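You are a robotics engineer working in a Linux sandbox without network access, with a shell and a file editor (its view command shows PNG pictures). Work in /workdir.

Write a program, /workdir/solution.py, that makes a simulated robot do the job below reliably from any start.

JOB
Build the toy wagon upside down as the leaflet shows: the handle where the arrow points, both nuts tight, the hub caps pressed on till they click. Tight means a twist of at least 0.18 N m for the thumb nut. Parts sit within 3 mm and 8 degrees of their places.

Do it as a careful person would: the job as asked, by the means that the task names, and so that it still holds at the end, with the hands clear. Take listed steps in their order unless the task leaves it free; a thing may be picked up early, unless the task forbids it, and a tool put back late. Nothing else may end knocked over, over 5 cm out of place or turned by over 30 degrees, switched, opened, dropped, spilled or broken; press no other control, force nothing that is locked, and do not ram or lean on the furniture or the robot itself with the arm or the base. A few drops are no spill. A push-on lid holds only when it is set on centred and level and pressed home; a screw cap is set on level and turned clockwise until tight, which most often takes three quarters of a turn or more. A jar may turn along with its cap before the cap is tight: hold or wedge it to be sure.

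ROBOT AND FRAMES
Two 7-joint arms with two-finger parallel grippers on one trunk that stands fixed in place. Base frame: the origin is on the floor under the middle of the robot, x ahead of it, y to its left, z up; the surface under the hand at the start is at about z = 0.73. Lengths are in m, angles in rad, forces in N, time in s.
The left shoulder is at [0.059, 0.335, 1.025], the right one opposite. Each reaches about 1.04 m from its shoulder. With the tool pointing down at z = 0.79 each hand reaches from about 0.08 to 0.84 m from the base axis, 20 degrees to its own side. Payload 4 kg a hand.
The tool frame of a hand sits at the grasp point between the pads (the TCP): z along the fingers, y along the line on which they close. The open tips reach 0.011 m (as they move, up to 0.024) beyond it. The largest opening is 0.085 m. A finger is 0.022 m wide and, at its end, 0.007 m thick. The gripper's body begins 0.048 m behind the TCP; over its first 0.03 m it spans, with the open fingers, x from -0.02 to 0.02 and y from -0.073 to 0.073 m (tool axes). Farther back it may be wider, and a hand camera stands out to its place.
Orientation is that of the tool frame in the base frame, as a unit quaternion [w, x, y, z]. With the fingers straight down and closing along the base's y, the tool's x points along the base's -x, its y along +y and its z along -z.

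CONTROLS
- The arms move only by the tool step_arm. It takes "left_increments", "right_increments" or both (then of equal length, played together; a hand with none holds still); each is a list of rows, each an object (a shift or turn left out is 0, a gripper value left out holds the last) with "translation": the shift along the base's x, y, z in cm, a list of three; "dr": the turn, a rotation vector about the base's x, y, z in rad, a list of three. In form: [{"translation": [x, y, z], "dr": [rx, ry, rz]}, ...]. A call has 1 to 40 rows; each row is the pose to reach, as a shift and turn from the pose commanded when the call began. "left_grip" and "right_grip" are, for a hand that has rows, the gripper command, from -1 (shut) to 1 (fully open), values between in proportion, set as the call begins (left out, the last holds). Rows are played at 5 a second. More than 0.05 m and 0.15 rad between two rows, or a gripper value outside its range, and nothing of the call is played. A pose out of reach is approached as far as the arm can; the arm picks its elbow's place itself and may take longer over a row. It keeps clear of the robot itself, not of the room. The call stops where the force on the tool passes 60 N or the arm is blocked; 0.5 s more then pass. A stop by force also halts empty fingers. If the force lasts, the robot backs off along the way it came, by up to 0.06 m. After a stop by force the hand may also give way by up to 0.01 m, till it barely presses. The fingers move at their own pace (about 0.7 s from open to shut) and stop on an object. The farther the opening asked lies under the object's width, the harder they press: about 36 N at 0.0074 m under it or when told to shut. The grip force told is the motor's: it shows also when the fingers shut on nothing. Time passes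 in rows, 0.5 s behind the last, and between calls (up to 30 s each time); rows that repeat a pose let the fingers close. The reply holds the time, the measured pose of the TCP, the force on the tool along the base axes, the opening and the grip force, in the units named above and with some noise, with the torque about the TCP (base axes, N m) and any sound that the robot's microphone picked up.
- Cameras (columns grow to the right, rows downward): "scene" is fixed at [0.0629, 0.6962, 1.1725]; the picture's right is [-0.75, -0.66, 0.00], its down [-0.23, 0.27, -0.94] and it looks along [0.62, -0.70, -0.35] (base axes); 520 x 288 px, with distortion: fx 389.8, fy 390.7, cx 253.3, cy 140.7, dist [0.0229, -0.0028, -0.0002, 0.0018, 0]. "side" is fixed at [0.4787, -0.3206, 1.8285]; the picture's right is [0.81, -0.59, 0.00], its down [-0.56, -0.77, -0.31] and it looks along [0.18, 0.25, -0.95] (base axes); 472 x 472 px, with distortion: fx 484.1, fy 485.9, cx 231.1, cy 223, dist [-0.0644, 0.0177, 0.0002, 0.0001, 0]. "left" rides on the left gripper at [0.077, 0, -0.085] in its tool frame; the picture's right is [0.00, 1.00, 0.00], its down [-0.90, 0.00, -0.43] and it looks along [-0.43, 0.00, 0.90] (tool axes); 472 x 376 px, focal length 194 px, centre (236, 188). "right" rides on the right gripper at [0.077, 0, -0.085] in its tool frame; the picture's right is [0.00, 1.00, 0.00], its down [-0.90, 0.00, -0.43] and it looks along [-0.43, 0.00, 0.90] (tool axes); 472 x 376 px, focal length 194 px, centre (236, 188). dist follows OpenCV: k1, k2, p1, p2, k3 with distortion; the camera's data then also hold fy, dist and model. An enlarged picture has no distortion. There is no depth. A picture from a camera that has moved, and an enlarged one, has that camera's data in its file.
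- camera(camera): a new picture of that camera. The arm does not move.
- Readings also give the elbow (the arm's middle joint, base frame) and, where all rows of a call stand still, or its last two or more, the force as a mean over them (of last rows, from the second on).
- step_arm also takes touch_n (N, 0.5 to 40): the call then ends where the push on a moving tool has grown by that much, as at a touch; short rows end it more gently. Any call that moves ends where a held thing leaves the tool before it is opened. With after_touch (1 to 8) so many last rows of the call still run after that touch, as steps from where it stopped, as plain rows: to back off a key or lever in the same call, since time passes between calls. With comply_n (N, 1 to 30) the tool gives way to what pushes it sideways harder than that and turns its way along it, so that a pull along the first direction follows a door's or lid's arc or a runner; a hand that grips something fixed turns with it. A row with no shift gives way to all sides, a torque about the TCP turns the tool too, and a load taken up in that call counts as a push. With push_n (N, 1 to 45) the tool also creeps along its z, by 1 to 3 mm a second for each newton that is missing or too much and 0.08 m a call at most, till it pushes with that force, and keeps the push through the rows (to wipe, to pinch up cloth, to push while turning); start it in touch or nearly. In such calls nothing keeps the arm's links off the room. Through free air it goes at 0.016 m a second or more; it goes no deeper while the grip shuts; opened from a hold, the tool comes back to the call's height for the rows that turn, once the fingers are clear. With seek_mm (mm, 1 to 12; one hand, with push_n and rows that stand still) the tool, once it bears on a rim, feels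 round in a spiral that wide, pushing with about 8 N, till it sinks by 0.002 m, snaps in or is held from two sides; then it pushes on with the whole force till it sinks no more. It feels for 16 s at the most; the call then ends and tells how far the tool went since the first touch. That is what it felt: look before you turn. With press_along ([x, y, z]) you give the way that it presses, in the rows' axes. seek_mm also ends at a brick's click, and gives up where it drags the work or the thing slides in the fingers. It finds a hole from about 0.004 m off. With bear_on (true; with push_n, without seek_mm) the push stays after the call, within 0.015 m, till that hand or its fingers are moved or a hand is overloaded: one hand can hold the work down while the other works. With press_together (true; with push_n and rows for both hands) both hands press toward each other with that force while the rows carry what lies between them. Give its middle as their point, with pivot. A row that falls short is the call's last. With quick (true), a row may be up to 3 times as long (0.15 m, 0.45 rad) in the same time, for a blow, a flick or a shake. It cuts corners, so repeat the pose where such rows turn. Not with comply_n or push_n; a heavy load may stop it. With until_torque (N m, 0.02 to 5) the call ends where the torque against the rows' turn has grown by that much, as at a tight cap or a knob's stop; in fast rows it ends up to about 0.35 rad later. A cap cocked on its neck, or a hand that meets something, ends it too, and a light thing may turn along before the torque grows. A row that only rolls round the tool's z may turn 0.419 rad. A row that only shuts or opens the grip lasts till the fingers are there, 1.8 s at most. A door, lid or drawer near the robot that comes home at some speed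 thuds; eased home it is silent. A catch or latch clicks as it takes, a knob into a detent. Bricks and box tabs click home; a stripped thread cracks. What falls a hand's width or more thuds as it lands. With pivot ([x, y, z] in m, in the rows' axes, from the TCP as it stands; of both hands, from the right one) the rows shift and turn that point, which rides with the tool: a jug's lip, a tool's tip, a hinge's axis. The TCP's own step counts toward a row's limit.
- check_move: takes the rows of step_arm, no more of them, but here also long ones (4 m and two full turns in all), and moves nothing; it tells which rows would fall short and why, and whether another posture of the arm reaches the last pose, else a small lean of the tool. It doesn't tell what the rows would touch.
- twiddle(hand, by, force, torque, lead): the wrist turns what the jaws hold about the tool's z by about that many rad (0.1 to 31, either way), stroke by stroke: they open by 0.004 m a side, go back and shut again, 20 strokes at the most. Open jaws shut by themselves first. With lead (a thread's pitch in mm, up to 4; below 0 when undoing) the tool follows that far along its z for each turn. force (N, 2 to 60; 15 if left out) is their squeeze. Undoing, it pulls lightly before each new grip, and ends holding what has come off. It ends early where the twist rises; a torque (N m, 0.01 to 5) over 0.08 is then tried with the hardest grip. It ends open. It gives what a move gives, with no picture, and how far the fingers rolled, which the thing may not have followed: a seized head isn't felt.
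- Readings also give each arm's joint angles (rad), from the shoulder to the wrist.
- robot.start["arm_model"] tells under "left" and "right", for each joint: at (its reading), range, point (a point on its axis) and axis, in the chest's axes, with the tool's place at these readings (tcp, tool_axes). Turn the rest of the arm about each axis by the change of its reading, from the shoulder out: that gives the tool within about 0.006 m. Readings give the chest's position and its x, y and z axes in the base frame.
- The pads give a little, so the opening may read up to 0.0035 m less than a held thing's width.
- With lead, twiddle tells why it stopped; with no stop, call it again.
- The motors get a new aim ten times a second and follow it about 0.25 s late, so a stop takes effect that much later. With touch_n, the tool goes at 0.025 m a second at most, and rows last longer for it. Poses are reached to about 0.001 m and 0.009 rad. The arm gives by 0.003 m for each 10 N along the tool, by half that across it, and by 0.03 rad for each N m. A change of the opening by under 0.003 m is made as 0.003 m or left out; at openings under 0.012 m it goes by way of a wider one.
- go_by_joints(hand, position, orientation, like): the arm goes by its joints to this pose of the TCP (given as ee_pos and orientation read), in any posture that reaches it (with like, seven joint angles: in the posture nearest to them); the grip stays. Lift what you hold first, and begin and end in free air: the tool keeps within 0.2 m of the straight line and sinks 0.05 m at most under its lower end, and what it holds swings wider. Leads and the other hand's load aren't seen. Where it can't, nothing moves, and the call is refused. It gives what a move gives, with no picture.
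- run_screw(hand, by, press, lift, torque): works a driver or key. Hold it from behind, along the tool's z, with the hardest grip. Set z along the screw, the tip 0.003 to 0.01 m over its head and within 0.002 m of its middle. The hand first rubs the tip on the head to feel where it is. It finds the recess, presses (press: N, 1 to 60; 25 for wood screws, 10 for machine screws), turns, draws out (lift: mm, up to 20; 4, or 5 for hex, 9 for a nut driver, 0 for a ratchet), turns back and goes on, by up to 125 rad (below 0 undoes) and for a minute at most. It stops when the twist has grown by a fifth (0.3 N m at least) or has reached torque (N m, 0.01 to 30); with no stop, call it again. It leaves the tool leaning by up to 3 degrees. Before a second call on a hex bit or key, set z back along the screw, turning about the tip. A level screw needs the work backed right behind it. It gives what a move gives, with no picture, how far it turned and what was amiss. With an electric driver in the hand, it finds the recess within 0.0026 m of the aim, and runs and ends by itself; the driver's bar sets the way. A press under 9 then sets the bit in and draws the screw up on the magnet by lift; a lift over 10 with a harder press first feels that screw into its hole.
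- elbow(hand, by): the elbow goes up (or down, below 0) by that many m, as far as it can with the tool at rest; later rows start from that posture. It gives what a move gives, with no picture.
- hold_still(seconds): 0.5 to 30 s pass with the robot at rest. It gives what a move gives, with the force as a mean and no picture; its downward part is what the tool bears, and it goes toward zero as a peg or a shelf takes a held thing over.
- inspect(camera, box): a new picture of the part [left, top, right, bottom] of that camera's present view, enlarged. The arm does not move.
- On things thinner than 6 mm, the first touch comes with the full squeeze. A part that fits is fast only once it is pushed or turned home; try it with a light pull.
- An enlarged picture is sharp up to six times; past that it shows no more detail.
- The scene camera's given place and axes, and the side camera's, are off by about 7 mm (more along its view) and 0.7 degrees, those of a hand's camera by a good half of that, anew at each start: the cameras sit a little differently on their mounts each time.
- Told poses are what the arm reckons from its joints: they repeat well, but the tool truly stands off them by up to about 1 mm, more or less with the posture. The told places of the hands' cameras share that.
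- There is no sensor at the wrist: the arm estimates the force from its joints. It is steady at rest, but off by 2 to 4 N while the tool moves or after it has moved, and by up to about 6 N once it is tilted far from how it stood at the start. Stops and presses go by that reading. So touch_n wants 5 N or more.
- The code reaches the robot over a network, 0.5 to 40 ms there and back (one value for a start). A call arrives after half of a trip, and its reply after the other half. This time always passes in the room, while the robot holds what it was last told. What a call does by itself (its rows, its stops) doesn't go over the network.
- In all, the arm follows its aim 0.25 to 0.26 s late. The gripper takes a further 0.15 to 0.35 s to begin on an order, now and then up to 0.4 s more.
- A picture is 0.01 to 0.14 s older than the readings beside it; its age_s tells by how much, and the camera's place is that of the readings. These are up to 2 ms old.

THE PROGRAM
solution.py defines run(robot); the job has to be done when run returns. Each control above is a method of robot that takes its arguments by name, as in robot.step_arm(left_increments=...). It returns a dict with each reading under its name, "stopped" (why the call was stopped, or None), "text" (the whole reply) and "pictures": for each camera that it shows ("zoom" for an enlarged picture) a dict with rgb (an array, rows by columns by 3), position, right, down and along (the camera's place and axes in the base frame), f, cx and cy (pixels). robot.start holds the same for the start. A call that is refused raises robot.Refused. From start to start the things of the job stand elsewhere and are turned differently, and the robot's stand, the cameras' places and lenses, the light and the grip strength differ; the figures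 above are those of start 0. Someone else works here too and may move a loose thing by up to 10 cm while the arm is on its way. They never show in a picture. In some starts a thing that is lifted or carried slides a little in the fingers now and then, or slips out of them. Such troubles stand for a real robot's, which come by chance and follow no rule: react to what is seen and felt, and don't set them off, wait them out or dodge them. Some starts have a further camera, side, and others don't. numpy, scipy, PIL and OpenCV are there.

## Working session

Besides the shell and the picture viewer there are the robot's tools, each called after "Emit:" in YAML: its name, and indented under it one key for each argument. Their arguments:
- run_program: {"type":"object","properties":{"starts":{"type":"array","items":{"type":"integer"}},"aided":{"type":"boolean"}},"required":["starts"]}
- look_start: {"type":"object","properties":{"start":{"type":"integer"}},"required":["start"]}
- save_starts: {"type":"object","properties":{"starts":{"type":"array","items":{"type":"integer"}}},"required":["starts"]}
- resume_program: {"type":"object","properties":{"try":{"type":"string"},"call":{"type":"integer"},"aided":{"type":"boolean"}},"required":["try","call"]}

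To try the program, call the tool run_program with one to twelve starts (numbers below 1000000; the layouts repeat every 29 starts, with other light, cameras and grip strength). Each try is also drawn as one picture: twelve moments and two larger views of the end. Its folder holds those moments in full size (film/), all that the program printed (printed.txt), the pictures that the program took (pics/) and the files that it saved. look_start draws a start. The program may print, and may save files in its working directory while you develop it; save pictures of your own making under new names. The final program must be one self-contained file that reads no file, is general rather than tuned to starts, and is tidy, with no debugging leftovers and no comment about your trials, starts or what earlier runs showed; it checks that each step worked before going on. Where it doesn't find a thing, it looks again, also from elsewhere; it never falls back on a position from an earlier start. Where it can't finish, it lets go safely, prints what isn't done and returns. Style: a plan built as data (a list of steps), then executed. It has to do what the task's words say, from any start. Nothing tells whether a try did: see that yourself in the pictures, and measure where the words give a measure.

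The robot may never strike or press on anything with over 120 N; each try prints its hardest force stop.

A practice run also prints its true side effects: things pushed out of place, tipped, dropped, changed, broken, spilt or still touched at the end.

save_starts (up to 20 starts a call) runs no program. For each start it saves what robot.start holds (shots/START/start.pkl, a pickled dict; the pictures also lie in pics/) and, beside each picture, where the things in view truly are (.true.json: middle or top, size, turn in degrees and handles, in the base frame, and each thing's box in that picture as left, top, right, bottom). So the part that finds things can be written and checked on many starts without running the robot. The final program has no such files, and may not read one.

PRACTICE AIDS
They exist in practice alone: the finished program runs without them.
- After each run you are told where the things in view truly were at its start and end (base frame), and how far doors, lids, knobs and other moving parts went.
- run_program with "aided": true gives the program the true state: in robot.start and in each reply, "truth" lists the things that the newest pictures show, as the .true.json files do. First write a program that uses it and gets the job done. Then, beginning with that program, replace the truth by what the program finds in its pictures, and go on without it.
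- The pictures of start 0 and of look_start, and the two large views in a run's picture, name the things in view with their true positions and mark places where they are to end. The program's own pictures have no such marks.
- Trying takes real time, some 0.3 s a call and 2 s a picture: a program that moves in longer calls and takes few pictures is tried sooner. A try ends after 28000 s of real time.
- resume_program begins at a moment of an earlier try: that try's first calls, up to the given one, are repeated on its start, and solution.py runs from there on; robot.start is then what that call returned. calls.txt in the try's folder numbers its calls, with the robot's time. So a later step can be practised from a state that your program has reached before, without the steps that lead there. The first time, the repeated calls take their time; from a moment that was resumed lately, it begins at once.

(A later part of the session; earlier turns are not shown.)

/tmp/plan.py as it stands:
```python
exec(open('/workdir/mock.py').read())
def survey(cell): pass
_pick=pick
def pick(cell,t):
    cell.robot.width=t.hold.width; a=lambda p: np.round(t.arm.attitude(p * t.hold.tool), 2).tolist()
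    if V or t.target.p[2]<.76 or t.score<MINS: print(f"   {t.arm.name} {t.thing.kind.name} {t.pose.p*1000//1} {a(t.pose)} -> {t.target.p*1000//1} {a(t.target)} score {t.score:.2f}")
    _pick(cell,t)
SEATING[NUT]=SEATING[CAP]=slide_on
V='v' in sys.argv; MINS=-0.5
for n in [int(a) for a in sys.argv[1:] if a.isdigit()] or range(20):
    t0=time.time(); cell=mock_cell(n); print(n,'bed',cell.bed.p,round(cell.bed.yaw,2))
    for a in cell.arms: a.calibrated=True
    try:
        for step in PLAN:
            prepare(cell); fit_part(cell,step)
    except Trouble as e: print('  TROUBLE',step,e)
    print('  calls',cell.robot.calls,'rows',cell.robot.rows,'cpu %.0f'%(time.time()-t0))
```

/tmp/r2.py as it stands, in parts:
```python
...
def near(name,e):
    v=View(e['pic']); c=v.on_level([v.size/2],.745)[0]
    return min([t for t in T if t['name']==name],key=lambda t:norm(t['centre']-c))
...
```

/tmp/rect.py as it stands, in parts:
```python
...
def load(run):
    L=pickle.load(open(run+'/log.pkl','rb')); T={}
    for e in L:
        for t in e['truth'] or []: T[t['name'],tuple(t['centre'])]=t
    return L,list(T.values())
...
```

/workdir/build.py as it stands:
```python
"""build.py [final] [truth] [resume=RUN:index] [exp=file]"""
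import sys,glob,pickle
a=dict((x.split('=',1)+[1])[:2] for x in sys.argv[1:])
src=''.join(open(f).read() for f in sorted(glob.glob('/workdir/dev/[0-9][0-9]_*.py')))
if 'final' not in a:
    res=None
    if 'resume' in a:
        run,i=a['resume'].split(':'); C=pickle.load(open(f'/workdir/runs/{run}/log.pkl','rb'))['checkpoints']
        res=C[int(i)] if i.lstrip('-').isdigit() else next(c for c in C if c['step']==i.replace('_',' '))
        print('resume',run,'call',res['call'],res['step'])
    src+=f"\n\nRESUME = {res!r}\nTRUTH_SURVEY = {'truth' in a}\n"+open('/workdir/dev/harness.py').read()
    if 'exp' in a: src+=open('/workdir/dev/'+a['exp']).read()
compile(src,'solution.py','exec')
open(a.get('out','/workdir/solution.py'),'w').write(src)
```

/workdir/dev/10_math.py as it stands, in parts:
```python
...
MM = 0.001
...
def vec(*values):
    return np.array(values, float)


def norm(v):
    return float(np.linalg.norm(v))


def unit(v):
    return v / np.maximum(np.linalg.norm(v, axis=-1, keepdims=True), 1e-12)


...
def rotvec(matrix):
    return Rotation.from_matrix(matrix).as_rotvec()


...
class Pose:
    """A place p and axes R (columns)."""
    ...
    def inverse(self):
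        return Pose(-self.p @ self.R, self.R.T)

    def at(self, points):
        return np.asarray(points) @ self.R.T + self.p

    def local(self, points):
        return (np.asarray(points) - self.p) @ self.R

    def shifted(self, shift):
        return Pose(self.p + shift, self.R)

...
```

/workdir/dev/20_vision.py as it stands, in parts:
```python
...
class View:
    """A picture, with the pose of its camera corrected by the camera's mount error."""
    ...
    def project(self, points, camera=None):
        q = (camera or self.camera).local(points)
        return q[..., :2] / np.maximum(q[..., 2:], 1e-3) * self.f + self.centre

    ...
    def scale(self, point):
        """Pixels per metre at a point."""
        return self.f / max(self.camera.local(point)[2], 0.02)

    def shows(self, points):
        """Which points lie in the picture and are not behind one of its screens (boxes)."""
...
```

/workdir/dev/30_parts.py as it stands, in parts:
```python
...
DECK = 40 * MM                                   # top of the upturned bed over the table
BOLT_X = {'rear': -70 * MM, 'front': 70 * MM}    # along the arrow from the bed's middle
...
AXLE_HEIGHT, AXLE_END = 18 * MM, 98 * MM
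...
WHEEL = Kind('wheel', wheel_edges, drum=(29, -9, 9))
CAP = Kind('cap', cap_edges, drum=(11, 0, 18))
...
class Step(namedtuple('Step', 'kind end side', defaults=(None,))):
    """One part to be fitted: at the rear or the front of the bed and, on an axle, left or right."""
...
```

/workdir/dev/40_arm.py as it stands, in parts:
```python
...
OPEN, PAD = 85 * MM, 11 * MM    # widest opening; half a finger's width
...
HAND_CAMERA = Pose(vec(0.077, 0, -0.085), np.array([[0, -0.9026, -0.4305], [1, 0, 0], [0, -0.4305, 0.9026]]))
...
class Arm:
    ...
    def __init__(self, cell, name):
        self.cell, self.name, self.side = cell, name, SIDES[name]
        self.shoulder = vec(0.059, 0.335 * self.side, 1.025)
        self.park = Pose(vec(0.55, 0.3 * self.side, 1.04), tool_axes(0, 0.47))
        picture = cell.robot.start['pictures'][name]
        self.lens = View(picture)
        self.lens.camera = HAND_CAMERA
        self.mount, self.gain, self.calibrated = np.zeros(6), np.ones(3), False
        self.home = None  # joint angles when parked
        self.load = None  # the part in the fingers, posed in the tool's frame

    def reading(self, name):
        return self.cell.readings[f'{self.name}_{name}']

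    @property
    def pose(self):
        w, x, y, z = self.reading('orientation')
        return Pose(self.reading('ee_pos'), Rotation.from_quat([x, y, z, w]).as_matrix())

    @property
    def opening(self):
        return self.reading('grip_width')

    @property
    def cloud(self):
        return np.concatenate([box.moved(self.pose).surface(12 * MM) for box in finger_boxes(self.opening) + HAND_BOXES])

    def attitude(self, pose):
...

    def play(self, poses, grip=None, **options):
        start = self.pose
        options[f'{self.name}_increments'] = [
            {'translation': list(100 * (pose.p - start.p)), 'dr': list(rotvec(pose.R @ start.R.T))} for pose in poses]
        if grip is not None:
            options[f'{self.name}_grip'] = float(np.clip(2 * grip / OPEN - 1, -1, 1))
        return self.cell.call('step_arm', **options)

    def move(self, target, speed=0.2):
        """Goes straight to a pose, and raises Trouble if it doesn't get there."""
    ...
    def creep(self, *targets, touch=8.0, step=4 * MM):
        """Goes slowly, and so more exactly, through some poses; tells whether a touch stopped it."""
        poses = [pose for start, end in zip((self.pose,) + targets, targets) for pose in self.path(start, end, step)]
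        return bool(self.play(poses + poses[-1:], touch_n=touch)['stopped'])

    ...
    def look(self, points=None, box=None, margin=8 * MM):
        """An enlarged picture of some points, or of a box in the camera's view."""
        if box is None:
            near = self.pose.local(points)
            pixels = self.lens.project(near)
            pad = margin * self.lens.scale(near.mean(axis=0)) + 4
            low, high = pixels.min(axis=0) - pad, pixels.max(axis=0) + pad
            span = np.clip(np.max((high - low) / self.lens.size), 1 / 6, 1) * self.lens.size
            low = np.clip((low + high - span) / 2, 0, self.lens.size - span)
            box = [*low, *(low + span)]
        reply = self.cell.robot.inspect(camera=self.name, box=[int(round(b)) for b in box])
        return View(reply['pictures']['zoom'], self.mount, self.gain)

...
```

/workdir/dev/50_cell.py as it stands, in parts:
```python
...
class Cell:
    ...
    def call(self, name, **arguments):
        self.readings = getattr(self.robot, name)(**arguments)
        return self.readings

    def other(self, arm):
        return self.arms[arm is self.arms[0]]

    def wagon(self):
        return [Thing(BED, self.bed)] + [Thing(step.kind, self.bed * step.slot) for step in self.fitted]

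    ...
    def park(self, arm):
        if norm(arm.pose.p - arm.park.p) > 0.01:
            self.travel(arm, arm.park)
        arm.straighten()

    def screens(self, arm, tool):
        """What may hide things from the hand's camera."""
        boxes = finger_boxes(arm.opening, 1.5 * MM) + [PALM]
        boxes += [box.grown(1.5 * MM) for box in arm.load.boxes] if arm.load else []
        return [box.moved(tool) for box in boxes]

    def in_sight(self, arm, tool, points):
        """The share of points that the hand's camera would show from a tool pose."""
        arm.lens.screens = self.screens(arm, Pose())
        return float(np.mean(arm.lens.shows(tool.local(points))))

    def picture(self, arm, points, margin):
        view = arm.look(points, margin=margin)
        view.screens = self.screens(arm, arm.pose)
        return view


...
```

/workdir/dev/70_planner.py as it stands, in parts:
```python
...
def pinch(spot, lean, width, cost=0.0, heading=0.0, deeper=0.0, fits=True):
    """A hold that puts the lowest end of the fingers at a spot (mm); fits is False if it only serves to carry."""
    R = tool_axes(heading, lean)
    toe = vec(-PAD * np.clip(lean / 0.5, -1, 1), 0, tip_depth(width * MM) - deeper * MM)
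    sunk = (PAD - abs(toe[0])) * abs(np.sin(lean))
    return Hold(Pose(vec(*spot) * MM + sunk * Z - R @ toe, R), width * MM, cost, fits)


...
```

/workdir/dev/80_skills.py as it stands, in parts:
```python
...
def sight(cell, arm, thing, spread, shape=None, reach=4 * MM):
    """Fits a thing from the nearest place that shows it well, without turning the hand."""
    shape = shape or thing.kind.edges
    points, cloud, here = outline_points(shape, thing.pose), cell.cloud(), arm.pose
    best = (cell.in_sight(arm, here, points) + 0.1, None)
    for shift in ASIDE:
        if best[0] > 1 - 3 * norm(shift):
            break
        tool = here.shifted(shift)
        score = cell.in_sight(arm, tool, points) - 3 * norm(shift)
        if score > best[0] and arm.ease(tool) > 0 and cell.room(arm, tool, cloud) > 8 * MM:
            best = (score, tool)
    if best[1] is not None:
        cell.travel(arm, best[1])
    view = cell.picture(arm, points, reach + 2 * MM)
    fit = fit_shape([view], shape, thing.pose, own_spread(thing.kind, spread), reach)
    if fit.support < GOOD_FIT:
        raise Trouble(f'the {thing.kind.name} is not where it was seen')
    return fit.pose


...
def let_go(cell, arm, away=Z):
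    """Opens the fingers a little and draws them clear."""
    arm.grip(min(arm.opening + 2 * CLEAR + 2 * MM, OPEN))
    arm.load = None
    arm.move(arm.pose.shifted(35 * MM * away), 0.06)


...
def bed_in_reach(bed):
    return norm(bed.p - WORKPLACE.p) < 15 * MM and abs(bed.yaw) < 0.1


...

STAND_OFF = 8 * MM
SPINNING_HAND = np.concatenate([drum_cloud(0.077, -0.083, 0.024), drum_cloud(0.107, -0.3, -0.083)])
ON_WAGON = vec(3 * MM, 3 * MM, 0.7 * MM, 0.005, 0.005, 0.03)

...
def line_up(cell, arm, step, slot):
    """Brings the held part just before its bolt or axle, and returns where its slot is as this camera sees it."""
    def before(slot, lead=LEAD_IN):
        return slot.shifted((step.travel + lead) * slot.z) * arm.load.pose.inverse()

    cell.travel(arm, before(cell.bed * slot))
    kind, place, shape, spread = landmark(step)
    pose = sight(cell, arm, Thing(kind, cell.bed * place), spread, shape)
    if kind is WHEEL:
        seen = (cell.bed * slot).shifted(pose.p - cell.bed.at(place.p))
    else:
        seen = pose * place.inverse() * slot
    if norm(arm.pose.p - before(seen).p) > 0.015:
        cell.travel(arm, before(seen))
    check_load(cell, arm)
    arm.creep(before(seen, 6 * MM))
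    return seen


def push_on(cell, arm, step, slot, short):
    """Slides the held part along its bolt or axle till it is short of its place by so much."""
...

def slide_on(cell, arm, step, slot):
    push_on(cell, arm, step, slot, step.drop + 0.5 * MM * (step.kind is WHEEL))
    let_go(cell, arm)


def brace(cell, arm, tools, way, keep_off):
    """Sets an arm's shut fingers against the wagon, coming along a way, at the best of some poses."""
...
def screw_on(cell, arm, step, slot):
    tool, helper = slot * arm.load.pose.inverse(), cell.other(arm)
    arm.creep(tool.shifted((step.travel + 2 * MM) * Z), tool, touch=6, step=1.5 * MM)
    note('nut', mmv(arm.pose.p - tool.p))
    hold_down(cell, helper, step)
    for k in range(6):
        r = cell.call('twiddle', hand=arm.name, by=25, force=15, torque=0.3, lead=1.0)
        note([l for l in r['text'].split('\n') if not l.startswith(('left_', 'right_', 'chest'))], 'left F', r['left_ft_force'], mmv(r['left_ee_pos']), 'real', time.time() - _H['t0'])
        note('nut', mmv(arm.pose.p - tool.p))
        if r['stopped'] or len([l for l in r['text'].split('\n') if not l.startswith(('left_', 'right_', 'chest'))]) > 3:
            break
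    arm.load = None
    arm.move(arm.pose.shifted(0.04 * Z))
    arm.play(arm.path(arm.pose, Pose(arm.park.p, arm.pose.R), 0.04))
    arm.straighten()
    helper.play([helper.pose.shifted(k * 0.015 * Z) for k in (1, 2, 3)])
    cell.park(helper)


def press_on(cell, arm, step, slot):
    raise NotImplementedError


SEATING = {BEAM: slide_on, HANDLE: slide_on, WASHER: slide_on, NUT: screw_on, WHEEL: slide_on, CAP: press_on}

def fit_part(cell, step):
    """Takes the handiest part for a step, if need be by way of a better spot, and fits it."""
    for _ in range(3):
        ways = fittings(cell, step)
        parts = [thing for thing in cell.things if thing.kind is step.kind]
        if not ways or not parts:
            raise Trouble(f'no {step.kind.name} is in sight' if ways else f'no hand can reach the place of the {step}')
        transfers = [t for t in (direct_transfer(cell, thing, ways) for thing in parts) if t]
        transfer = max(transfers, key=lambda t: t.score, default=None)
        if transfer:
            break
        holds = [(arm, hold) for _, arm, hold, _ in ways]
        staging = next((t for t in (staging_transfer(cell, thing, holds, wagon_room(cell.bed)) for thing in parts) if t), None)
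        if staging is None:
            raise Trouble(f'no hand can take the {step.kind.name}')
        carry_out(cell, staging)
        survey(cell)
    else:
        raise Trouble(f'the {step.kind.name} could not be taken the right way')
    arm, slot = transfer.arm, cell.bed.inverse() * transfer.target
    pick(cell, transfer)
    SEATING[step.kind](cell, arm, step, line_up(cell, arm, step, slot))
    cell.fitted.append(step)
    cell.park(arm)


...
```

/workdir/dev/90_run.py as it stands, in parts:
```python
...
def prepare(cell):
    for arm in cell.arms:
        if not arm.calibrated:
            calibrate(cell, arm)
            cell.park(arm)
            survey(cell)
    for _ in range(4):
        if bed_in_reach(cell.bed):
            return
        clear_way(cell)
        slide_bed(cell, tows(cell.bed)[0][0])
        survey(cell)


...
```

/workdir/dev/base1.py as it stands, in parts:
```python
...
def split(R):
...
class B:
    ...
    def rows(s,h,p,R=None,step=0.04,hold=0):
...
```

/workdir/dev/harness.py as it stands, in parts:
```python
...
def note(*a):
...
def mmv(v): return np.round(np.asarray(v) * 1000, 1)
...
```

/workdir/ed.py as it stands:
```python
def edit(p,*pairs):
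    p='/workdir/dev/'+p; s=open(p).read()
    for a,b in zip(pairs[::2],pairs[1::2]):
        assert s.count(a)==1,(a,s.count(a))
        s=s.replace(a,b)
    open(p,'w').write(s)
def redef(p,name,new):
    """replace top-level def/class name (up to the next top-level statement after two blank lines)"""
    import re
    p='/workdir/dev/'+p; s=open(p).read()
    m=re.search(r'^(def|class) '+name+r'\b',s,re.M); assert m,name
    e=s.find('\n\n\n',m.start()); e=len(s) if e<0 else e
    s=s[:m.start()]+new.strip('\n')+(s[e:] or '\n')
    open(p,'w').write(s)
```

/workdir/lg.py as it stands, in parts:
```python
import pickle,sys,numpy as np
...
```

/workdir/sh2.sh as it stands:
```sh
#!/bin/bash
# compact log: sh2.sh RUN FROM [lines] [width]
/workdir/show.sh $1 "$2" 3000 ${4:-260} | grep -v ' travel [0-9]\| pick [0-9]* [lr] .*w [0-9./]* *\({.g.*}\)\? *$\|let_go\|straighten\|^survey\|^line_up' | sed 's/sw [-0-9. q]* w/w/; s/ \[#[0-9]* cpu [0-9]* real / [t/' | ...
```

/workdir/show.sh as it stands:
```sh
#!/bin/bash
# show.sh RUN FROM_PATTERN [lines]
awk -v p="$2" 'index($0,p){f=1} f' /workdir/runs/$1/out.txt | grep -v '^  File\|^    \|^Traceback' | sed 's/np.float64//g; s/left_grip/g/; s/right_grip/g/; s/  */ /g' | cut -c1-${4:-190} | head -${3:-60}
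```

Emit:
resume_program:
  try: "013_start16"
  call: 201
  aided: true

```text
start 16: the program ran to its end; ended at 855 s after 121 calls; force stops 0; side effects: tw wheel0 is still touched; picture: runs/015_start16/film.png
truly, at the start (base frame, m): wagon bed middle [0.648, -0.036, 0.778], turned -57.0 degrees; axle beam middle [0.541, 0.284, 0.747], turned -98.0 degrees; wagon wheel middle [0.741, 0.229, 0.764], turned 177.0 degrees; wagon wheel middle [0.738, 0.163, 0.764], turned 177.0 degrees; thick washer middle [0.837, -0.123, 0.74], turned -84.0 degrees; axle beam middle [0.531, -0.233, 0.747], turned -76.0 degrees; wagon wheel middle [0.735, -0.223, 0.764], turned -23.0 degrees; wagon wheel middle [0.709, -0.283, 0.764], turned -23.0 degrees; thick washer middle [0.842, -0.173, 0.74], turned -84.0 degrees; wagon handle middle [0.828, 0.209, 0.736], turned -3.0 degrees; hub cap middle [0.601, 0.138, 0.739], turned -57.0 degrees; hub cap middle [0.665, 0.152, 0.739], turned -78.0 degrees; thumb nut middle [0.552, -0.373, 0.737], turned -65.0 degrees; hub cap middle [0.613, -0.226, 0.739], turned -99.0 degrees; hub cap middle [0.622, -0.305, 0.739], turned -96.0 degrees; thumb nut middle [0.711, -0.366, 0.737], turned -107.0 degrees
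truly, at the end (base frame, m): wagon bed middle [0.599, -0.01, 0.778], turned -86.0 degrees; axle beam middle [0.668, -0.005, 0.787], turned -86.0 degrees; wagon wheel middle [0.692, 0.054, 0.848], turned 14.0 degrees; wagon wheel middle [0.524, 0.058, 0.787], turned -176.0 degrees; thick washer middle [0.529, -0.015, 0.802], turned -35.0 degrees; axle beam middle [0.529, -0.015, 0.787], turned -86.0 degrees; wagon wheel middle [0.534, -0.088, 0.787], turned 5.0 degrees; wagon wheel middle [0.709, -0.283, 0.764], turned -23.0 degrees; thick washer middle [0.668, -0.004, 0.814], turned -50.0 degrees; wagon handle middle [0.739, 0.001, 0.806], turned -86.0 degrees; hub cap middle [0.601, 0.138, 0.739], turned -57.0 degrees; hub cap middle [0.665, 0.152, 0.739], turned -78.0 degrees; thumb nut middle [0.529, -0.015, 0.811], turned 7.0 degrees; hub cap middle [0.613, -0.226, 0.739], turned -99.0 degrees; hub cap middle [0.622, -0.305, 0.739], turned -96.0 degrees; thumb nut middle [0.669, -0.005, 0.823], turned -85.0 degrees
on.py", line 957, in sight
    raise Trouble(f'the {thing.kind.name} is not where it was seen')
<run_path>.Trouble: the beam is not where it was seen
```

```bash
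cd /workdir && ./sh2.sh 015_start16 'nut [' 70 300 | grep -v 'check_load\|hold_down\|brace'; python3 fv.py 015_start16 8-30 5 0.6
```

```text
fit_part rear nut [t2]
pick right nut [ 552. -373. 730.] [0.26, -0.0, -0.0] -> [528.3 -16.1 804. ] [1.66, -0.0, -0.0] score -0.08 [t3]
 fit0 pick nut_edges sup 1.00 n 112 at [ 551.1 -373.2 730.1] d [-0.9 -0.2 0.1] dr [-0. 0. -0.]
 fit1 line_up bed_edges sup 1.00 n 112 at [597.3 -9.8 729.9] d [-0.7 0.2 -0.1] dr [ 0. 0. -0.4]
 #218 326s line_up 3 r [528. -16.4 847.9] F [ 0.5 0.6 -1.7] w 27.5/38 
 #219 329s screw_on 13 r [527.5 -16. 838.5] F [ 0.5 0.8 -0.7] w 27.5/37 row 11 (right hand): TOUCH 
nut [-0.4 0. 6.2]
 #225 406s screw_on twiddle r [528.6 -17.3 835.6] F [-0.2 2.1 -1.2] Tz 0.04 w 40.9/0 {'by': 25, 'force': 15, 'torque': (0.3), 'lead': (1.0)} {'fingers rolled': 16.93, 'strokes': 6} REAL 193
['time: 406.4', 'fingers rolled: 16.93', 'strokes: 6'] left F [-3.1, -2.5, 14.1] [690.2 49.4 793.6] real 244.76807379722595
nut [ 0.7 -1.3 3.3]
 #226 479s screw_on twiddle r [529.7 -16.7 833.7] F [ 0. 1.6 -1.9] Tz 0.20 w 40.9/0 {'by': 25, 'force': 15, 'torque': (0.3), 'lead': (1.0)} {'fingers rolled': 15.708, 'strokes': 6} REAL 216
['time: 479.4', 'fingers rolled: 15.708', 'strokes: 6'] left F [-2.4, -2.1, 13.9] [690.4 49.3 793.6] real 461.2442181110382
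nut [ 1.8 -0.7 1.4]
 #227 521s screw_on twiddle r [528.5 -16.2 834.1] F [ 2.5 1.3 -2. ] Tz 0.16 w 40.9/0 {'by': 25, 'force': 15, 'torque': (0.3), 'lead': (1.0)} the twist at the wrist rose to the torque asked for {'fingers rolled': 5.533, 'strokes': 4} REAL 117
['time: 520.7', 'fingers rolled: 5.533', 'strokes: 4', 'stopped: the twist at the wrist rose to the torque asked for'] left F [-2.0, -2.4, 13.7] [690.7 49.2 793.6] real 578.5438871383667
nut [ 0.6 -0.2 1.8]
 #228 522s screw_on 3 r [528. -16.6 874.1] F [ 0.5 1.9 -2.5] w 40.9/0 
 #229 524s screw_on 9 r [ 550.9 -301. 1040.3] F [ 1. -0.1 -1.9] w 40.9/0 
 #231 528s screw_on 3 l [688.7 50.2 828.9] F [ 0.6 -3.4 -0.3] w 0.0/31 
 truth on wagon [('beam', [69.3, 1.2, 40.0]), ('washer', [-70.2, -0.1, 70.0]), ('beam', [-70.2, -0.1, 40.0]), ('washer', [70.2, 0.1, 82.0]), ('handle', [68.8, 1.0, 51.0]), ('nut', [-70.2, -0.1, 74.0])] bed [598. -10. 730.] 4
fit_part front nut [t601]
pick right nut [ 711. -366. 730.] [0.0, -0.0, -0.0] -> [667.8 -5.1 815. ] [0.59, -0.0, -0.0] score -0.42 [t601]
 fit4 pick nut_edges sup 1.00 n 112 at [ 710.6 -365.5 730.1] d [-0.4 0.5 0.1] dr [-0. -0. -0.]
 fit5 line_up bed_edges sup 1.00 n 112 at [597.5 -10. 730. ] d [-0.5 -0. -0. ] dr [-0. 0.1 0.4]
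 #249 553s line_up 3 r [667.3 -4.8 860. ] F [ 2.5 -0.2 -2.6] w 26.7/37 
 #250 556s screw_on 14 r [667.4 -5.5 849.8] F [ 2.5 2.2 -1.6] w 26.7/38 row 12 (right hand): TOUCH 
nut [ 0.6 -0.6 7.3]
 #256 631s screw_on twiddle r [668.2 -4.8 847.4] F [-0.4 1.4 -3.1] Tz 0.04 w 40.9/0 {'by': 25, 'force': 15, 'torque': (0.3), 'lead': (1.0)} {'fingers rolled': 15.533, 'strokes': 6} REAL 147
['time: 631.0', 'fingers rolled: 15.533', 'strokes: 6'] left F [-2.7, -0.1, 14.6] [499.1 30.4 795.3] real 799.2642021179199
nut [1.4 0.1 4.9]
 #257 704s screw_on twiddle r [667.8 -5.1 844.5] F [ 1.4 1. -1.8] Tz 0.10 w 40.9/0 {'by': 25, 'force': 15, 'torque': (0.3), 'lead': (1.0)} {'fingers rolled': 15.708, 'strokes': 6} REAL 183
['time: 704.0', 'fingers rolled: 15.708', 'strokes: 6'] left F [-2.4, -0.8, 14.1] [499.6 30.4 795.4] real 982.119509935379
nut [ 1. -0.2 2. ]
 #258 754s screw_on twiddle r [668. -4.9 845.6] F [ 1.8 1.4 -2. ] Tz 0.12 w 40.9/0 {'by': 25, 'force': 15, 'torque': (0.3), 'lead': (1.0)} the twist at the wrist rose to the torque asked for {'fingers rolled': 6.51, 'strokes': 5} REAL 125
['time: 753.9', 'fingers rolled: 6.51', 'strokes: 5', 'stopped: the twist at the wrist rose to the torque asked for'] left F [-2.0, -0.8, 14.2] [499.8 30.4 795.4] real 1106.8643822669983
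nut [1.2 0. 3.1]
 #259 755s screw_on 3 r [667.8 -4.5 885.3] F [ 1.2 1.1 -1.8] w 40.9/0 
 #260 758s screw_on 9 r [ 551. -300. 1039.4] F [ 1.7 0.9 -0.7] w 40.9/0 
 #262 762s screw_on 3 l [499.4 30.2 834.4] F [-0.7 -4.2 -0.6] w 0.0/30 
 truth on wagon [('beam', [69.2, 0.2, 40.0]), ('washer', [-70.2, -0.1, 70.0]), ('beam', [-70.2, -0.1, 40.0]), ('washer', [69.3, 1.2, 82.0]), ('handle', [69.7, -0.1, 70.0]), ('nut', [-70.2, -0.1, 74.0]), ('nut', [70.2, 0.1, 86.0])] bed [599. -10. 730.] 4
fit_part rear left wheel [t1125]
pick left wheel [738. 163. 764.] [-1.62, 0.0, -0.0] -> [524.1 58.2 788. ] [-1.5, 0.0, -0.0] score 1.11 [t1126]
 fit8 pick wheel_edges sup 0.79 n 136 at [737.6 163.5 764. ] d [-0.4 0.5 -0. ] dr [-0.2 0. -0.3]
 fit9 line_up beam_edges sup 0.65 n 106 at [529. -14.6 770.1] d [-0.1 0.3 0.1] dr [ 0. 0.1 -0.2]
 #282 791s line_up 3 l [521.4 98.1 798.1] F [-1.5 0.1 0.6] w 57.7/38 
 #283 794s push_on 11 l [524.1 59.1 797.6] F [-1. 0.1 0. ] w 57.7/38 
 truth on wagon [('beam', [69.2, 0.2, 40.0]), ('wheel', [-70.1, 73.1, 57.0]), ('washer', [-70.2, -1.1, 70.0]), ('beam', [-70.2, -0.1, 40.0]), ('washer', [69.3, 1.2, 82.0]), ('handle', [68.7, -0.0, 70.0]), ('nut', [-70.2, -0.1, 74.0]), ('nut', [70.2, 0.1, 86.0])] bed [599. -10. 730.] 4
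fit_part rear right wheel [t1152]
pick right wheel [ 735. -223. 764.] [1.17, 0.0, -0.0] -> [534.3 -88. 788. ] [1.64, 0.0, -0.0] score 1.39 [t1152]
 fit12 pick wheel_edges sup 0.79 n 136 at [ 735.2 -222.3 764. ] d [ 0.2 0.7 -0. ] dr [ 0.3 -0.1 -0. ]
 fit13 line_up beam_edges sup 0.71 n 106 at [528.8 -15.4 770. ] d [-0.4 -0.5 -0. ] dr [-0. -0. -0.1]
 #303 825s line_up 3 r [ 536.3 -128.1 798.5] F [ 1.4 0.7 -2.6] w 57.7/38 
 #304 828s push_on 12 r [533.4 -87.8 798.2] F [ 2.8 1.1 -1.4] w 57.7/37 
 truth on wagon [('beam', [69.2, 0.2, 40.0]), ('wheel', [-70.1, 73.1, 57.0]), ('washer', [-70.2, -0.1, 70.0]), ('beam', [-70.2, -0.1, 40.0]), ('wheel', [-70.3, -73.3, 57.0]), ('washer', [69.3, 1.2, 82.0]), ('handle', [68.7, 1.2, 70.0]), ('nut', [-70.2, -0.1, 74.0]), ('nut', [70.2, 0.1, 86.0])] bed [
```

View /tmp/a.png

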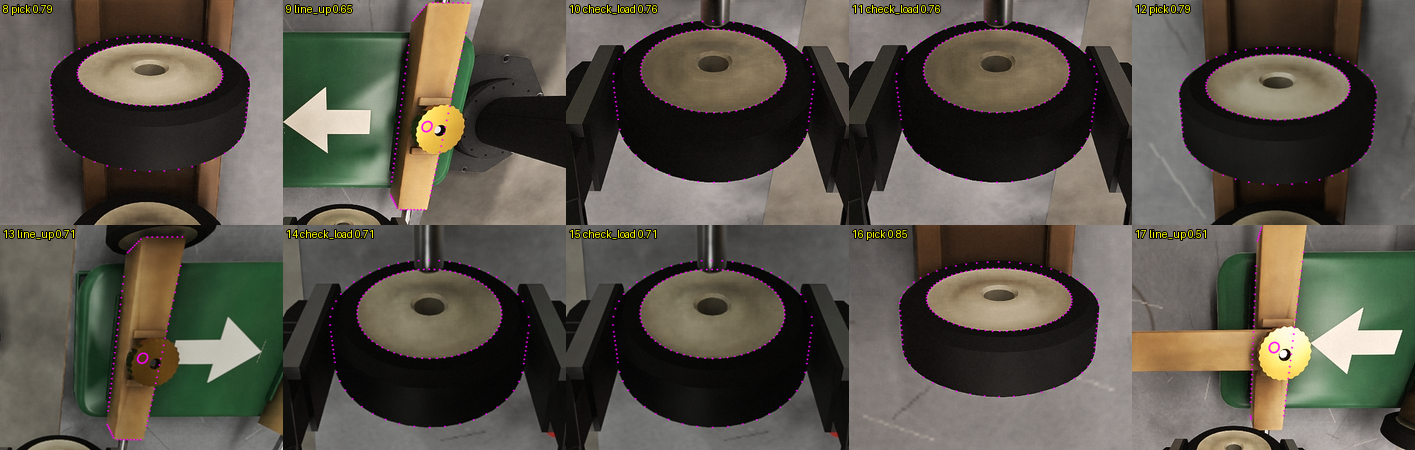

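```bash
cd /workdir && python3 - <<'E'
from ed import *
edit('40_arm.py',"""    def play(self, poses, grip=None, **options):
        start = self.pose
        options[f'{self.name}_increments'] = [
            {'translation': list(100 * (pose.p - start.p)), 'dr': list(rotvec(pose.R @ start.R.T))} for pose in poses]
        if grip is not None:
            options[f'{self.name}_grip'] = float(np.clip(2 * grip / OPEN - 1, -1, 1))
        return self.cell.call('step_arm', **options)
""","""    def rows(self, poses):
        start = self.pose
        return {f'{self.name}_increments': [
            {'translation': list(100 * (pose.p - start.p)), 'dr': list(rotvec(pose.R @ start.R.T))} for pose in poses]}

    def play(self, poses, grip=None, **options):
        if grip is not None:
            options[f'{self.name}_grip'] = float(np.clip(2 * grip / OPEN - 1, -1, 1))
        return self.cell.call('step_arm', **self.rows(poses), **options)
""","""    @property
    def cloud(self):""","""    @property
    def force(self):
        return vec(*self.reading('ft_force'))

    @property
    def cloud(self):""")
edit('50_cell.py',"""    def in_sight(self, arm, tool, points):
        \"\"\"The share of points that the hand's camera would show from a tool pose.\"\"\"
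        arm.lens.screens = self.screens(arm, Pose())
        return float(np.mean(arm.lens.shows(tool.local(points))))

    def picture(self, arm, points, margin):
        view = arm.look(points, margin=margin)
        view.screens = self.screens(arm, arm.pose)
        return view
""","""    def neighbours(self, thing):
        \"\"\"The bulk of the other things that stand near a thing.\"\"\"
        others = [other for other in self.wagon() + self.things
                  if (other.kind is thing.kind) * 0.012 <= norm(other.middle - thing.middle) < other.kind.radius + 0.12]
        return [box for other in others for box in other.boxes]

    def in_sight(self, arm, tool, points, boxes):
        \"\"\"The share of points that the hand's camera would show from a tool pose, past some boxes.\"\"\"
        arm.lens.camera, arm.lens.screens = tool * HAND_CAMERA, self.screens(arm, tool) + boxes
        return float(np.mean(arm.lens.shows(points)))

    def picture(self, arm, points, margin, boxes=()):
        view = arm.look(points, margin=margin)
        view.screens = self.screens(arm, arm.pose) + list(boxes)
        return view
""")
edit('40_arm.py',"""            near = self.pose.local(points)
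            pixels = self.lens.project(near)
            pad = margin * self.lens.scale(near.mean(axis=0)) + 4
""","""            self.lens.camera = self.pose * HAND_CAMERA
            pixels = self.lens.project(points)
            pad = margin * self.lens.scale(points.mean(axis=0)) + 4
""","""        picture = cell.robot.start['pictures'][name]
        self.lens = View(picture)
        self.lens.camera = HAND_CAMERA
""","""        self.lens = View(cell.robot.start['pictures'][name])   # serves to foresee what the camera will show
""")
edit('80_skills.py',"""    best = (cell.in_sight(arm, here, points) + 0.1, None)""","""    boxes = cell.neighbours(thing)
    best = (cell.in_sight(arm, here, points, boxes) + 0.1, None)""","cell.in_sight(arm, tool, points) - 3","cell.in_sight(arm, tool, points, boxes) - 3",
"cell.picture(arm, points, reach + 2 * MM)","cell.picture(arm, points, reach + 2 * MM, boxes)",
"""def slide_on(cell, arm, step, slot):
    push_on(cell, arm, step, slot, ""","""def slide_on(cell, arm, step, slot):
    slot = line_up(cell, arm, step, slot)
    push_on(cell, arm, step, slot, """,
"""    tool, helper = slot * arm.load.pose.inverse(), cell.other(arm)
""","""    tool, helper = line_up(cell, arm, step, slot) * arm.load.pose.inverse(), cell.other(arm)
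""","SEATING[step.kind](cell, arm, step, line_up(cell, arm, step, slot))","SEATING[step.kind](cell, arm, step, slot)")
redef('80_skills.py','press_on','''
def back_up(cell, arm, step):
    """Stands an arm's shut fingers just behind the far end of a step's axle."""
    far = Step(CAP, step.end, arm.name)
    end = abs(far.slot.p[1]) + CAP.drum[2] if far in cell.fitted else AXLE_END
    spot = vec(BOLT_X[step.end], arm.side * (end + PAD + 1 * MM), DECK + AXLE_HEIGHT - 8 * MM) / MM
    tools = [cell.bed * pinch(spot, 0.0, 0, heading=heading).tool for heading in (np.pi / 2, -np.pi / 2)]
    arm.creep(brace(cell, arm, tools, -arm.side * cell.bed.y, cell.other(arm).cloud))


def press_on(cell, arm, step, slot):
    helper = cell.other(arm)
    back_up(cell, helper, step)
    slot = line_up(cell, arm, step, slot)
    tool = slot * arm.load.pose.inverse()
    rest = [a.force for a in (arm, helper)]
    h0 = helper.pose
    def tell(tag):
        note(tag, 'short', mmv(slot.R.T @ (arm.pose.p - tool.p)), 'helper', mmv(slot.R.T @ (helper.pose.p - h0.p)), 'F', (arm.force - rest[0]) @ slot.R, (helper.force - rest[1]) @ slot.R, 'rot', np.degrees(rotvec(arm.pose.R @ tool.R.T)),
             [l for l in cell.readings['text'].split('\\n') if not l.startswith(('left_', 'right_', 'chest', 'time'))])
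    arm.creep(tool.shifted((step.travel + 2 * MM) * slot.z), tool.shifted(-2 * MM * slot.z), touch=6, step=2 * MM)
    tell('touch')
    n = 0
    for k in range(9):
        cell.call('step_arm', **arm.rows([arm.pose.shifted(-2 * MM * slot.z)] * 2), **helper.rows([helper.pose.shifted(1.3 * MM * slot.z)] * 2))
        n += 1
        tell('push')
        if 'click' in cell.readings['text'] or (arm.force - rest[0]) @ slot.z > 50:
            break
    f = (arm.force - rest[0]) @ slot.z
    cell.call('step_arm', **arm.rows([arm.pose.shifted(f * 0.2 * MM * slot.z * t) for t in (.5, 1, 1)]), **helper.rows([helper.pose.shifted(-f * 0.15 * MM * slot.z * t) for t in (.5, 1, 1)]))
    tell('back')
    let_go(cell, arm, unit(Z + slot.z))
    helper.move(helper.pose.shifted(-10 * MM * slot.z), 0.05)
    cell.park(helper)
''')
E
python3 /tmp/plan.py 16; python3 build.py truth resume=015_start16:front_left_wheel
```

```text
16 bed [ 0.65 -0.04  0.73] 0.58
   left handle [824. 137. 730.] [-0.05, 0.5, -0.0] -> [650. 285. 730.] [-1.05, 0.5, -0.0] score 1.86
   right washer [ 837. -123.  738.] [1.05, 0.74, -0.0] -> [528. -19. 799.] [1.86, 0.74, -0.0] score -0.91
  calls 244 rows 1874 cpu 12
resume 015_start16 call 309 front left wheel
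```

Emit:
resume_program:
  try: "015_start16"
  call: 309
  aided: true

```text
start 16: the program ran to its end; ended at 906 s after 49 calls; force stops 0; side effects: tw handle is still touched; picture: runs/016_start16/film.png
truly, at the start (base frame, m): wagon bed middle [0.648, -0.036, 0.778], turned -57.0 degrees; axle beam middle [0.541, 0.284, 0.747], turned -98.0 degrees; wagon wheel middle [0.741, 0.229, 0.764], turned 177.0 degrees; wagon wheel middle [0.738, 0.163, 0.764], turned 177.0 degrees; thick washer middle [0.837, -0.123, 0.74], turned -84.0 degrees; axle beam middle [0.531, -0.233, 0.747], turned -76.0 degrees; wagon wheel middle [0.735, -0.223, 0.764], turned -23.0 degrees; wagon wheel middle [0.709, -0.283, 0.764], turned -23.0 degrees; thick washer middle [0.842, -0.173, 0.74], turned -84.0 degrees; wagon handle middle [0.828, 0.209, 0.736], turned -3.0 degrees; hub cap middle [0.601, 0.138, 0.739], turned -57.0 degrees; hub cap middle [0.665, 0.152, 0.739], turned -78.0 degrees; thumb nut middle [0.552, -0.373, 0.737], turned -65.0 degrees; hub cap middle [0.613, -0.226, 0.739], turned -99.0 degrees; hub cap middle [0.622, -0.305, 0.739], turned -96.0 degrees; thumb nut middle [0.711, -0.366, 0.737], turned -107.0 degrees
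truly, at the end (base frame, m): wagon bed middle [0.598, -0.004, 0.778], turned -85.0 degrees; axle beam middle [0.668, 0.002, 0.787], turned -85.0 degrees; wagon wheel middle [0.661, 0.076, 0.787], turned -175.0 degrees; wagon wheel middle [0.523, 0.063, 0.787], turned -175.0 degrees; thick washer middle [0.528, -0.011, 0.802], turned -34.0 degrees; axle beam middle [0.529, -0.01, 0.787], turned -85.0 degrees; wagon wheel middle [0.534, -0.083, 0.787], turned 4.0 degrees; wagon wheel middle [0.675, -0.08, 0.787], turned 3.0 degrees; thick washer middle [0.667, 0.002, 0.814], turned -49.0 degrees; wagon handle middle [0.739, 0.009, 0.806], turned -85.0 degrees; hub cap middle [0.601, 0.138, 0.739], turned -57.0 degrees; hub cap middle [0.665, 0.152, 0.739], turned -78.0 degrees; thumb nut middle [0.529, -0.01, 0.811], turned 7.0 degrees; hub cap middle [0.613, -0.226, 0.739], turned -99.0 degrees; hub cap middle [0.622, -0.305, 0.739], turned -96.0 degrees; thumb nut middle [0.668, 0.002, 0.823], turned -84.0 degrees
>.Trouble: the left arm was stopped in row 3 (left hand): the arm was blocked (hand on something outside); the commanded pose is now the measured one
```

```bash
cd /workdir && ./show.sh 016_start16 'fit_part front right wheel' 45 230 | sed 's/sw [-0-9. q]* w/w/'; ls runs/016_start16/film
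```

```text
fit_part front right wheel [#333 cpu 1 real 1190]
pick right wheel [ 709. -283. 764.] [1.17, 0.0, -0.0] -> [673.9 -78.2 788. ] [1.64, 0.0, -0.0] score 1.70 [#333 cpu 1 real 1190]
 #334 868s pick 6 r [ 550.2 -300.1 1040.2] F [ 0.8 1.4 -1.8] w 78.3/0 {'g': (0.84)} 
 #335 871s travel 13 r [ 708.9 -282.8 817.1] F [ 1.1 0.1 -0.5] w 78.3/0 
 fit4 pick wheel_edges sup 0.93 n 127 at [ 708.9 -283.3 763.7] d [-0.1 -0.3 -0.3] dr [ 0.1 -0. 0.1]
 #337 874s pick 13 r [ 708.9 -283.6 777.6] F [ 0.1 0.9 -2.3] w 78.3/0 
 #338 875s pick 3 r [ 709.1 -283.4 773.5] F [ 0.6 2.5 -1.1] w 78.3/0 
 #339 878s pick 6 r [ 709.1 -283.4 773.6] F [-0.1 1.6 -1.4] w 57.7/37 {'g': (-1.0)} 
 #340 879s pick 4 r [ 708.9 -283.4 793.4] F [ 0.2 1.2 -3.1] w 57.7/38 
line_up [#340 cpu 2 real 1199]
 #341 881s travel 6 r [ 677.6 -124.4 797.6] F [ 1.8 0.5 -2.1] w 57.7/37 
 fit5 line_up beam_edges sup 1.00 n 26 at [667.9 -5. 770.4] d [-1. 0.2 0.4] dr [-0. -0. -0.]
 fit6 check_load wheel_edges sup 0.73 n 133 at [ 677.1 -124.2 787.4] d [-0.5 0.3 -0.4] dr [-0.1 -0. 0.1]
 fit7 check_load wheel_edges sup 0.73 n 133 at [ 677.1 -124.2 787.4] d [-0.5 0.3 -0.3] dr [-0.1 -0. 0.1]
 #344 882s line_up 3 r [ 676.2 -118.2 798.8] F [-0.1 -0.6 -0.5] w 57.7/38 
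 #345 885s push_on 12 r [673.2 -79.1 798.3] F [ 2.6 0. -5.5] w 57.7/38 
 #346 888s let_go 6 r [673.3 -78.9 798.8] F [ 1.8 0.8 -2.8] w 72.5/0 {'g': (0.69)} 
 #347 889s let_go 4 r [673.1 -78.6 833.9] F [ 0.2 0.4 -2.1] w 72.5/0 
 #348 893s travel 17 r [ 550.2 -300.1 1040. ] F [ 0.4 0. -1.6] w 72.5/0 
survey [#348 cpu 2 real 1215]
 truth on wagon [('beam', [69.4, -0.3, 40.0]), ('wheel', [70.0, 73.1, 57.0]), ('wheel', [-68.7, 73.6, 57.0]), ('washer', [-70.5, -0.6, 70.0]), ('beam', [-70.3, 0.4, 40.0]), ('wheel', [-71.0, -73.0, 57.0]), ('wheel', [69.6, -83.7, 
slide_bed [#350 cpu 2 real 1216]
 #351 895s slide_bed 6 l [ 550.1 300.1 1039.5] F [-1.1 -1.5 -2. ] w 30.4/0 {'g': (-0.29)} 
 #352 898s travel 11 l [664.6 4.7 866.9] F [ 0. -2.3 -1.4] w 30.4/0 
 #353 899s travel 3 l [634.6 -24.7 867.8] F [-1.4 -2.4 -0.9] w 30.4/0 
 fit8 slide_bed bed_edges sup 1.00 n 112 at [595.8 -2.7 730. ] d [-0.2 0.3 -0. ] dr [-0. 0.1 -0.3]
 #355 900s slide_bed 3 l [664. 4.8 866.5] F [-1.2 -1.3 -2.4] w 30.4/0 
 #356 903s slide_bed 6 l [669.6 5.1 828.5] F [-6. 1.4 25.1] w 41.5/5 
 #357 905s slide_bed elbow l [669.8 5.3 830. ] F [-5.4 1.4 24.5] w 37.7/22 {'by': (0.15)} {'left hand out of reach, approached as far as the arm can': 'row 1'} 
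 #358 906s slide_bed 3 l [670.1 3.6 834.1] F [-2.5 -4. 4.4] w 31.9/3 row 3 (left hand): the arm was blocked (hand on something outside); the commanded pose is now the measured one {'stops so far': 1} 
TROUBLE slide_bed the left arm was stopped in row 3 (left hand): the arm was blocked (hand on something outside); the commanded pose is now the measured one
<run_path>.Trouble: the left arm was stopped in row 3 (left hand): the arm was blocked (hand on something outside); the commanded pose is now the measured one

END calls 358 cpu 2 real 1235
00_307s.png
01_325s.png
02_406s.png
03_479s.png
04_521s.png
05_550s.png
06_704s.png
07_754s.png
08_794s.png
09_836s.png
10_881s.png
11_906s.png
```

View /workdir/runs/016_start16/film.png

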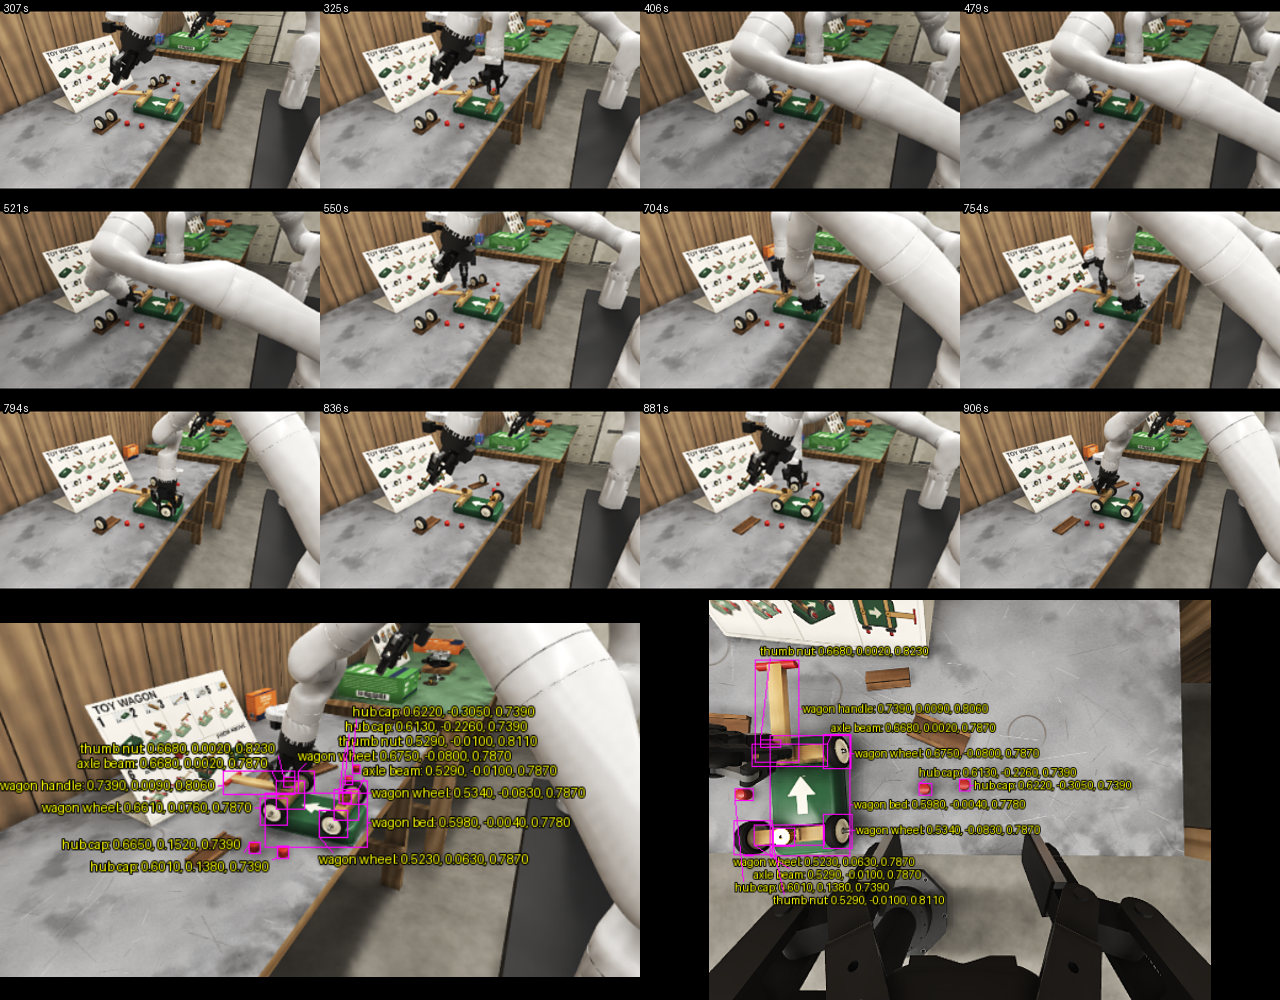

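```bash
cd /workdir && python3 - <<'E'
from ed import *
edit('90_run.py',"        if bed_in_reach(cell.bed):\n            return\n        clear_way","        if cell.fitted or bed_in_reach(cell.bed):\n            return\n        clear_way")
edit('80_skills.py',"""    slot = line_up(cell, arm, step, slot)
    push_on(cell, arm, step, slot, step.drop + 0.5 * MM * (step.kind is WHEEL))
    let_go(cell, arm)
""","""    push_on(cell, arm, step, line_up(cell, arm, step, slot), step.drop)
    let_go(cell, arm)


def slide_on_axle(cell, arm, step, slot):
    helper = cell.other(arm)
    back_up(cell, helper, step)
    push_on(cell, arm, step, line_up(cell, arm, step, slot), 0)
    let_go(cell, arm)
    helper.move(helper.pose.shifted(10 * MM * helper.side * cell.bed.y), 0.05)
    cell.park(helper)
""","WHEEL: slide_on, CAP","WHEEL: slide_on_axle, CAP",
"""        seen = (cell.bed * slot).shifted(pose.p - cell.bed.at(place.p))
""","""        off = pose.p + WHEEL_SAG * Z - cell.bed.at(place.p)
        seen = (cell.bed * slot).shifted(off - off @ cell.bed.y * cell.bed.y)
""","STAND_OFF = 8 * MM\n","STAND_OFF = 8 * MM\nWHEEL_SAG = 0.4 * MM   # how far a wheel hangs below the middle of its axle\n")
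E
python3 build.py truth resume=015_start16:front_left_wheel
```

```text
resume 015_start16 call 309 front left wheel
```

Emit:
resume_program:
  try: "015_start16"
  call: 309
  aided: true

```text
start 16: the program ran to its end; ended at 958 s after 70 calls; force stops 0; side effects: tw hub0 is still touched; picture: runs/017_start16/film.png
truly, at the start (base frame, m): wagon bed middle [0.648, -0.036, 0.778], turned -57.0 degrees; axle beam middle [0.541, 0.284, 0.747], turned -98.0 degrees; wagon wheel middle [0.741, 0.229, 0.764], turned 177.0 degrees; wagon wheel middle [0.738, 0.163, 0.764], turned 177.0 degrees; thick washer middle [0.837, -0.123, 0.74], turned -84.0 degrees; axle beam middle [0.531, -0.233, 0.747], turned -76.0 degrees; wagon wheel middle [0.735, -0.223, 0.764], turned -23.0 degrees; wagon wheel middle [0.709, -0.283, 0.764], turned -23.0 degrees; thick washer middle [0.842, -0.173, 0.74], turned -84.0 degrees; wagon handle middle [0.828, 0.209, 0.736], turned -3.0 degrees; hub cap middle [0.601, 0.138, 0.739], turned -57.0 degrees; hub cap middle [0.665, 0.152, 0.739], turned -78.0 degrees; thumb nut middle [0.552, -0.373, 0.737], turned -65.0 degrees; hub cap middle [0.613, -0.226, 0.739], turned -99.0 degrees; hub cap middle [0.622, -0.305, 0.739], turned -96.0 degrees; thumb nut middle [0.711, -0.366, 0.737], turned -107.0 degrees
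truly, at the end (base frame, m): wagon bed middle [0.599, -0.01, 0.778], turned -86.0 degrees; axle beam middle [0.668, -0.005, 0.787], turned -86.0 degrees; wagon wheel middle [0.663, 0.07, 0.787], turned -173.0 degrees; wagon wheel middle [0.524, 0.058, 0.787], turned -176.0 degrees; axle beam middle [0.529, -0.015, 0.787], turned -86.0 degrees; wagon wheel middle [0.534, -0.088, 0.787], turned 4.0 degrees; wagon wheel middle [0.673, -0.078, 0.787], turned 4.0 degrees; thick washer middle [0.668, -0.005, 0.814], turned -50.0 degrees; wagon handle middle [0.739, 0.001, 0.806], turned -86.0 degrees; hub cap middle [0.521, 0.104, 0.787], turned -176.0 degrees; hub cap middle [0.665, 0.152, 0.739], turned -78.0 degrees; thumb nut middle [0.529, -0.015, 0.811], turned 7.0 degrees; hub cap middle [0.613, -0.226, 0.739], turned -99.0 degrees; hub cap middle [0.622, -0.305, 0.739], turned -96.0 degrees; thumb nut middle [0.668, -0.005, 0.823], turned -85.0 degrees; wheel rack middle [0.723, -0.254, 0.735], turned -113.0 degrees
n.py", line 1013, in check_load
    raise Trouble(f'the {kind.name} sits askew in the fingers')
<run_path>.Trouble: the cap sits askew in the fingers
```

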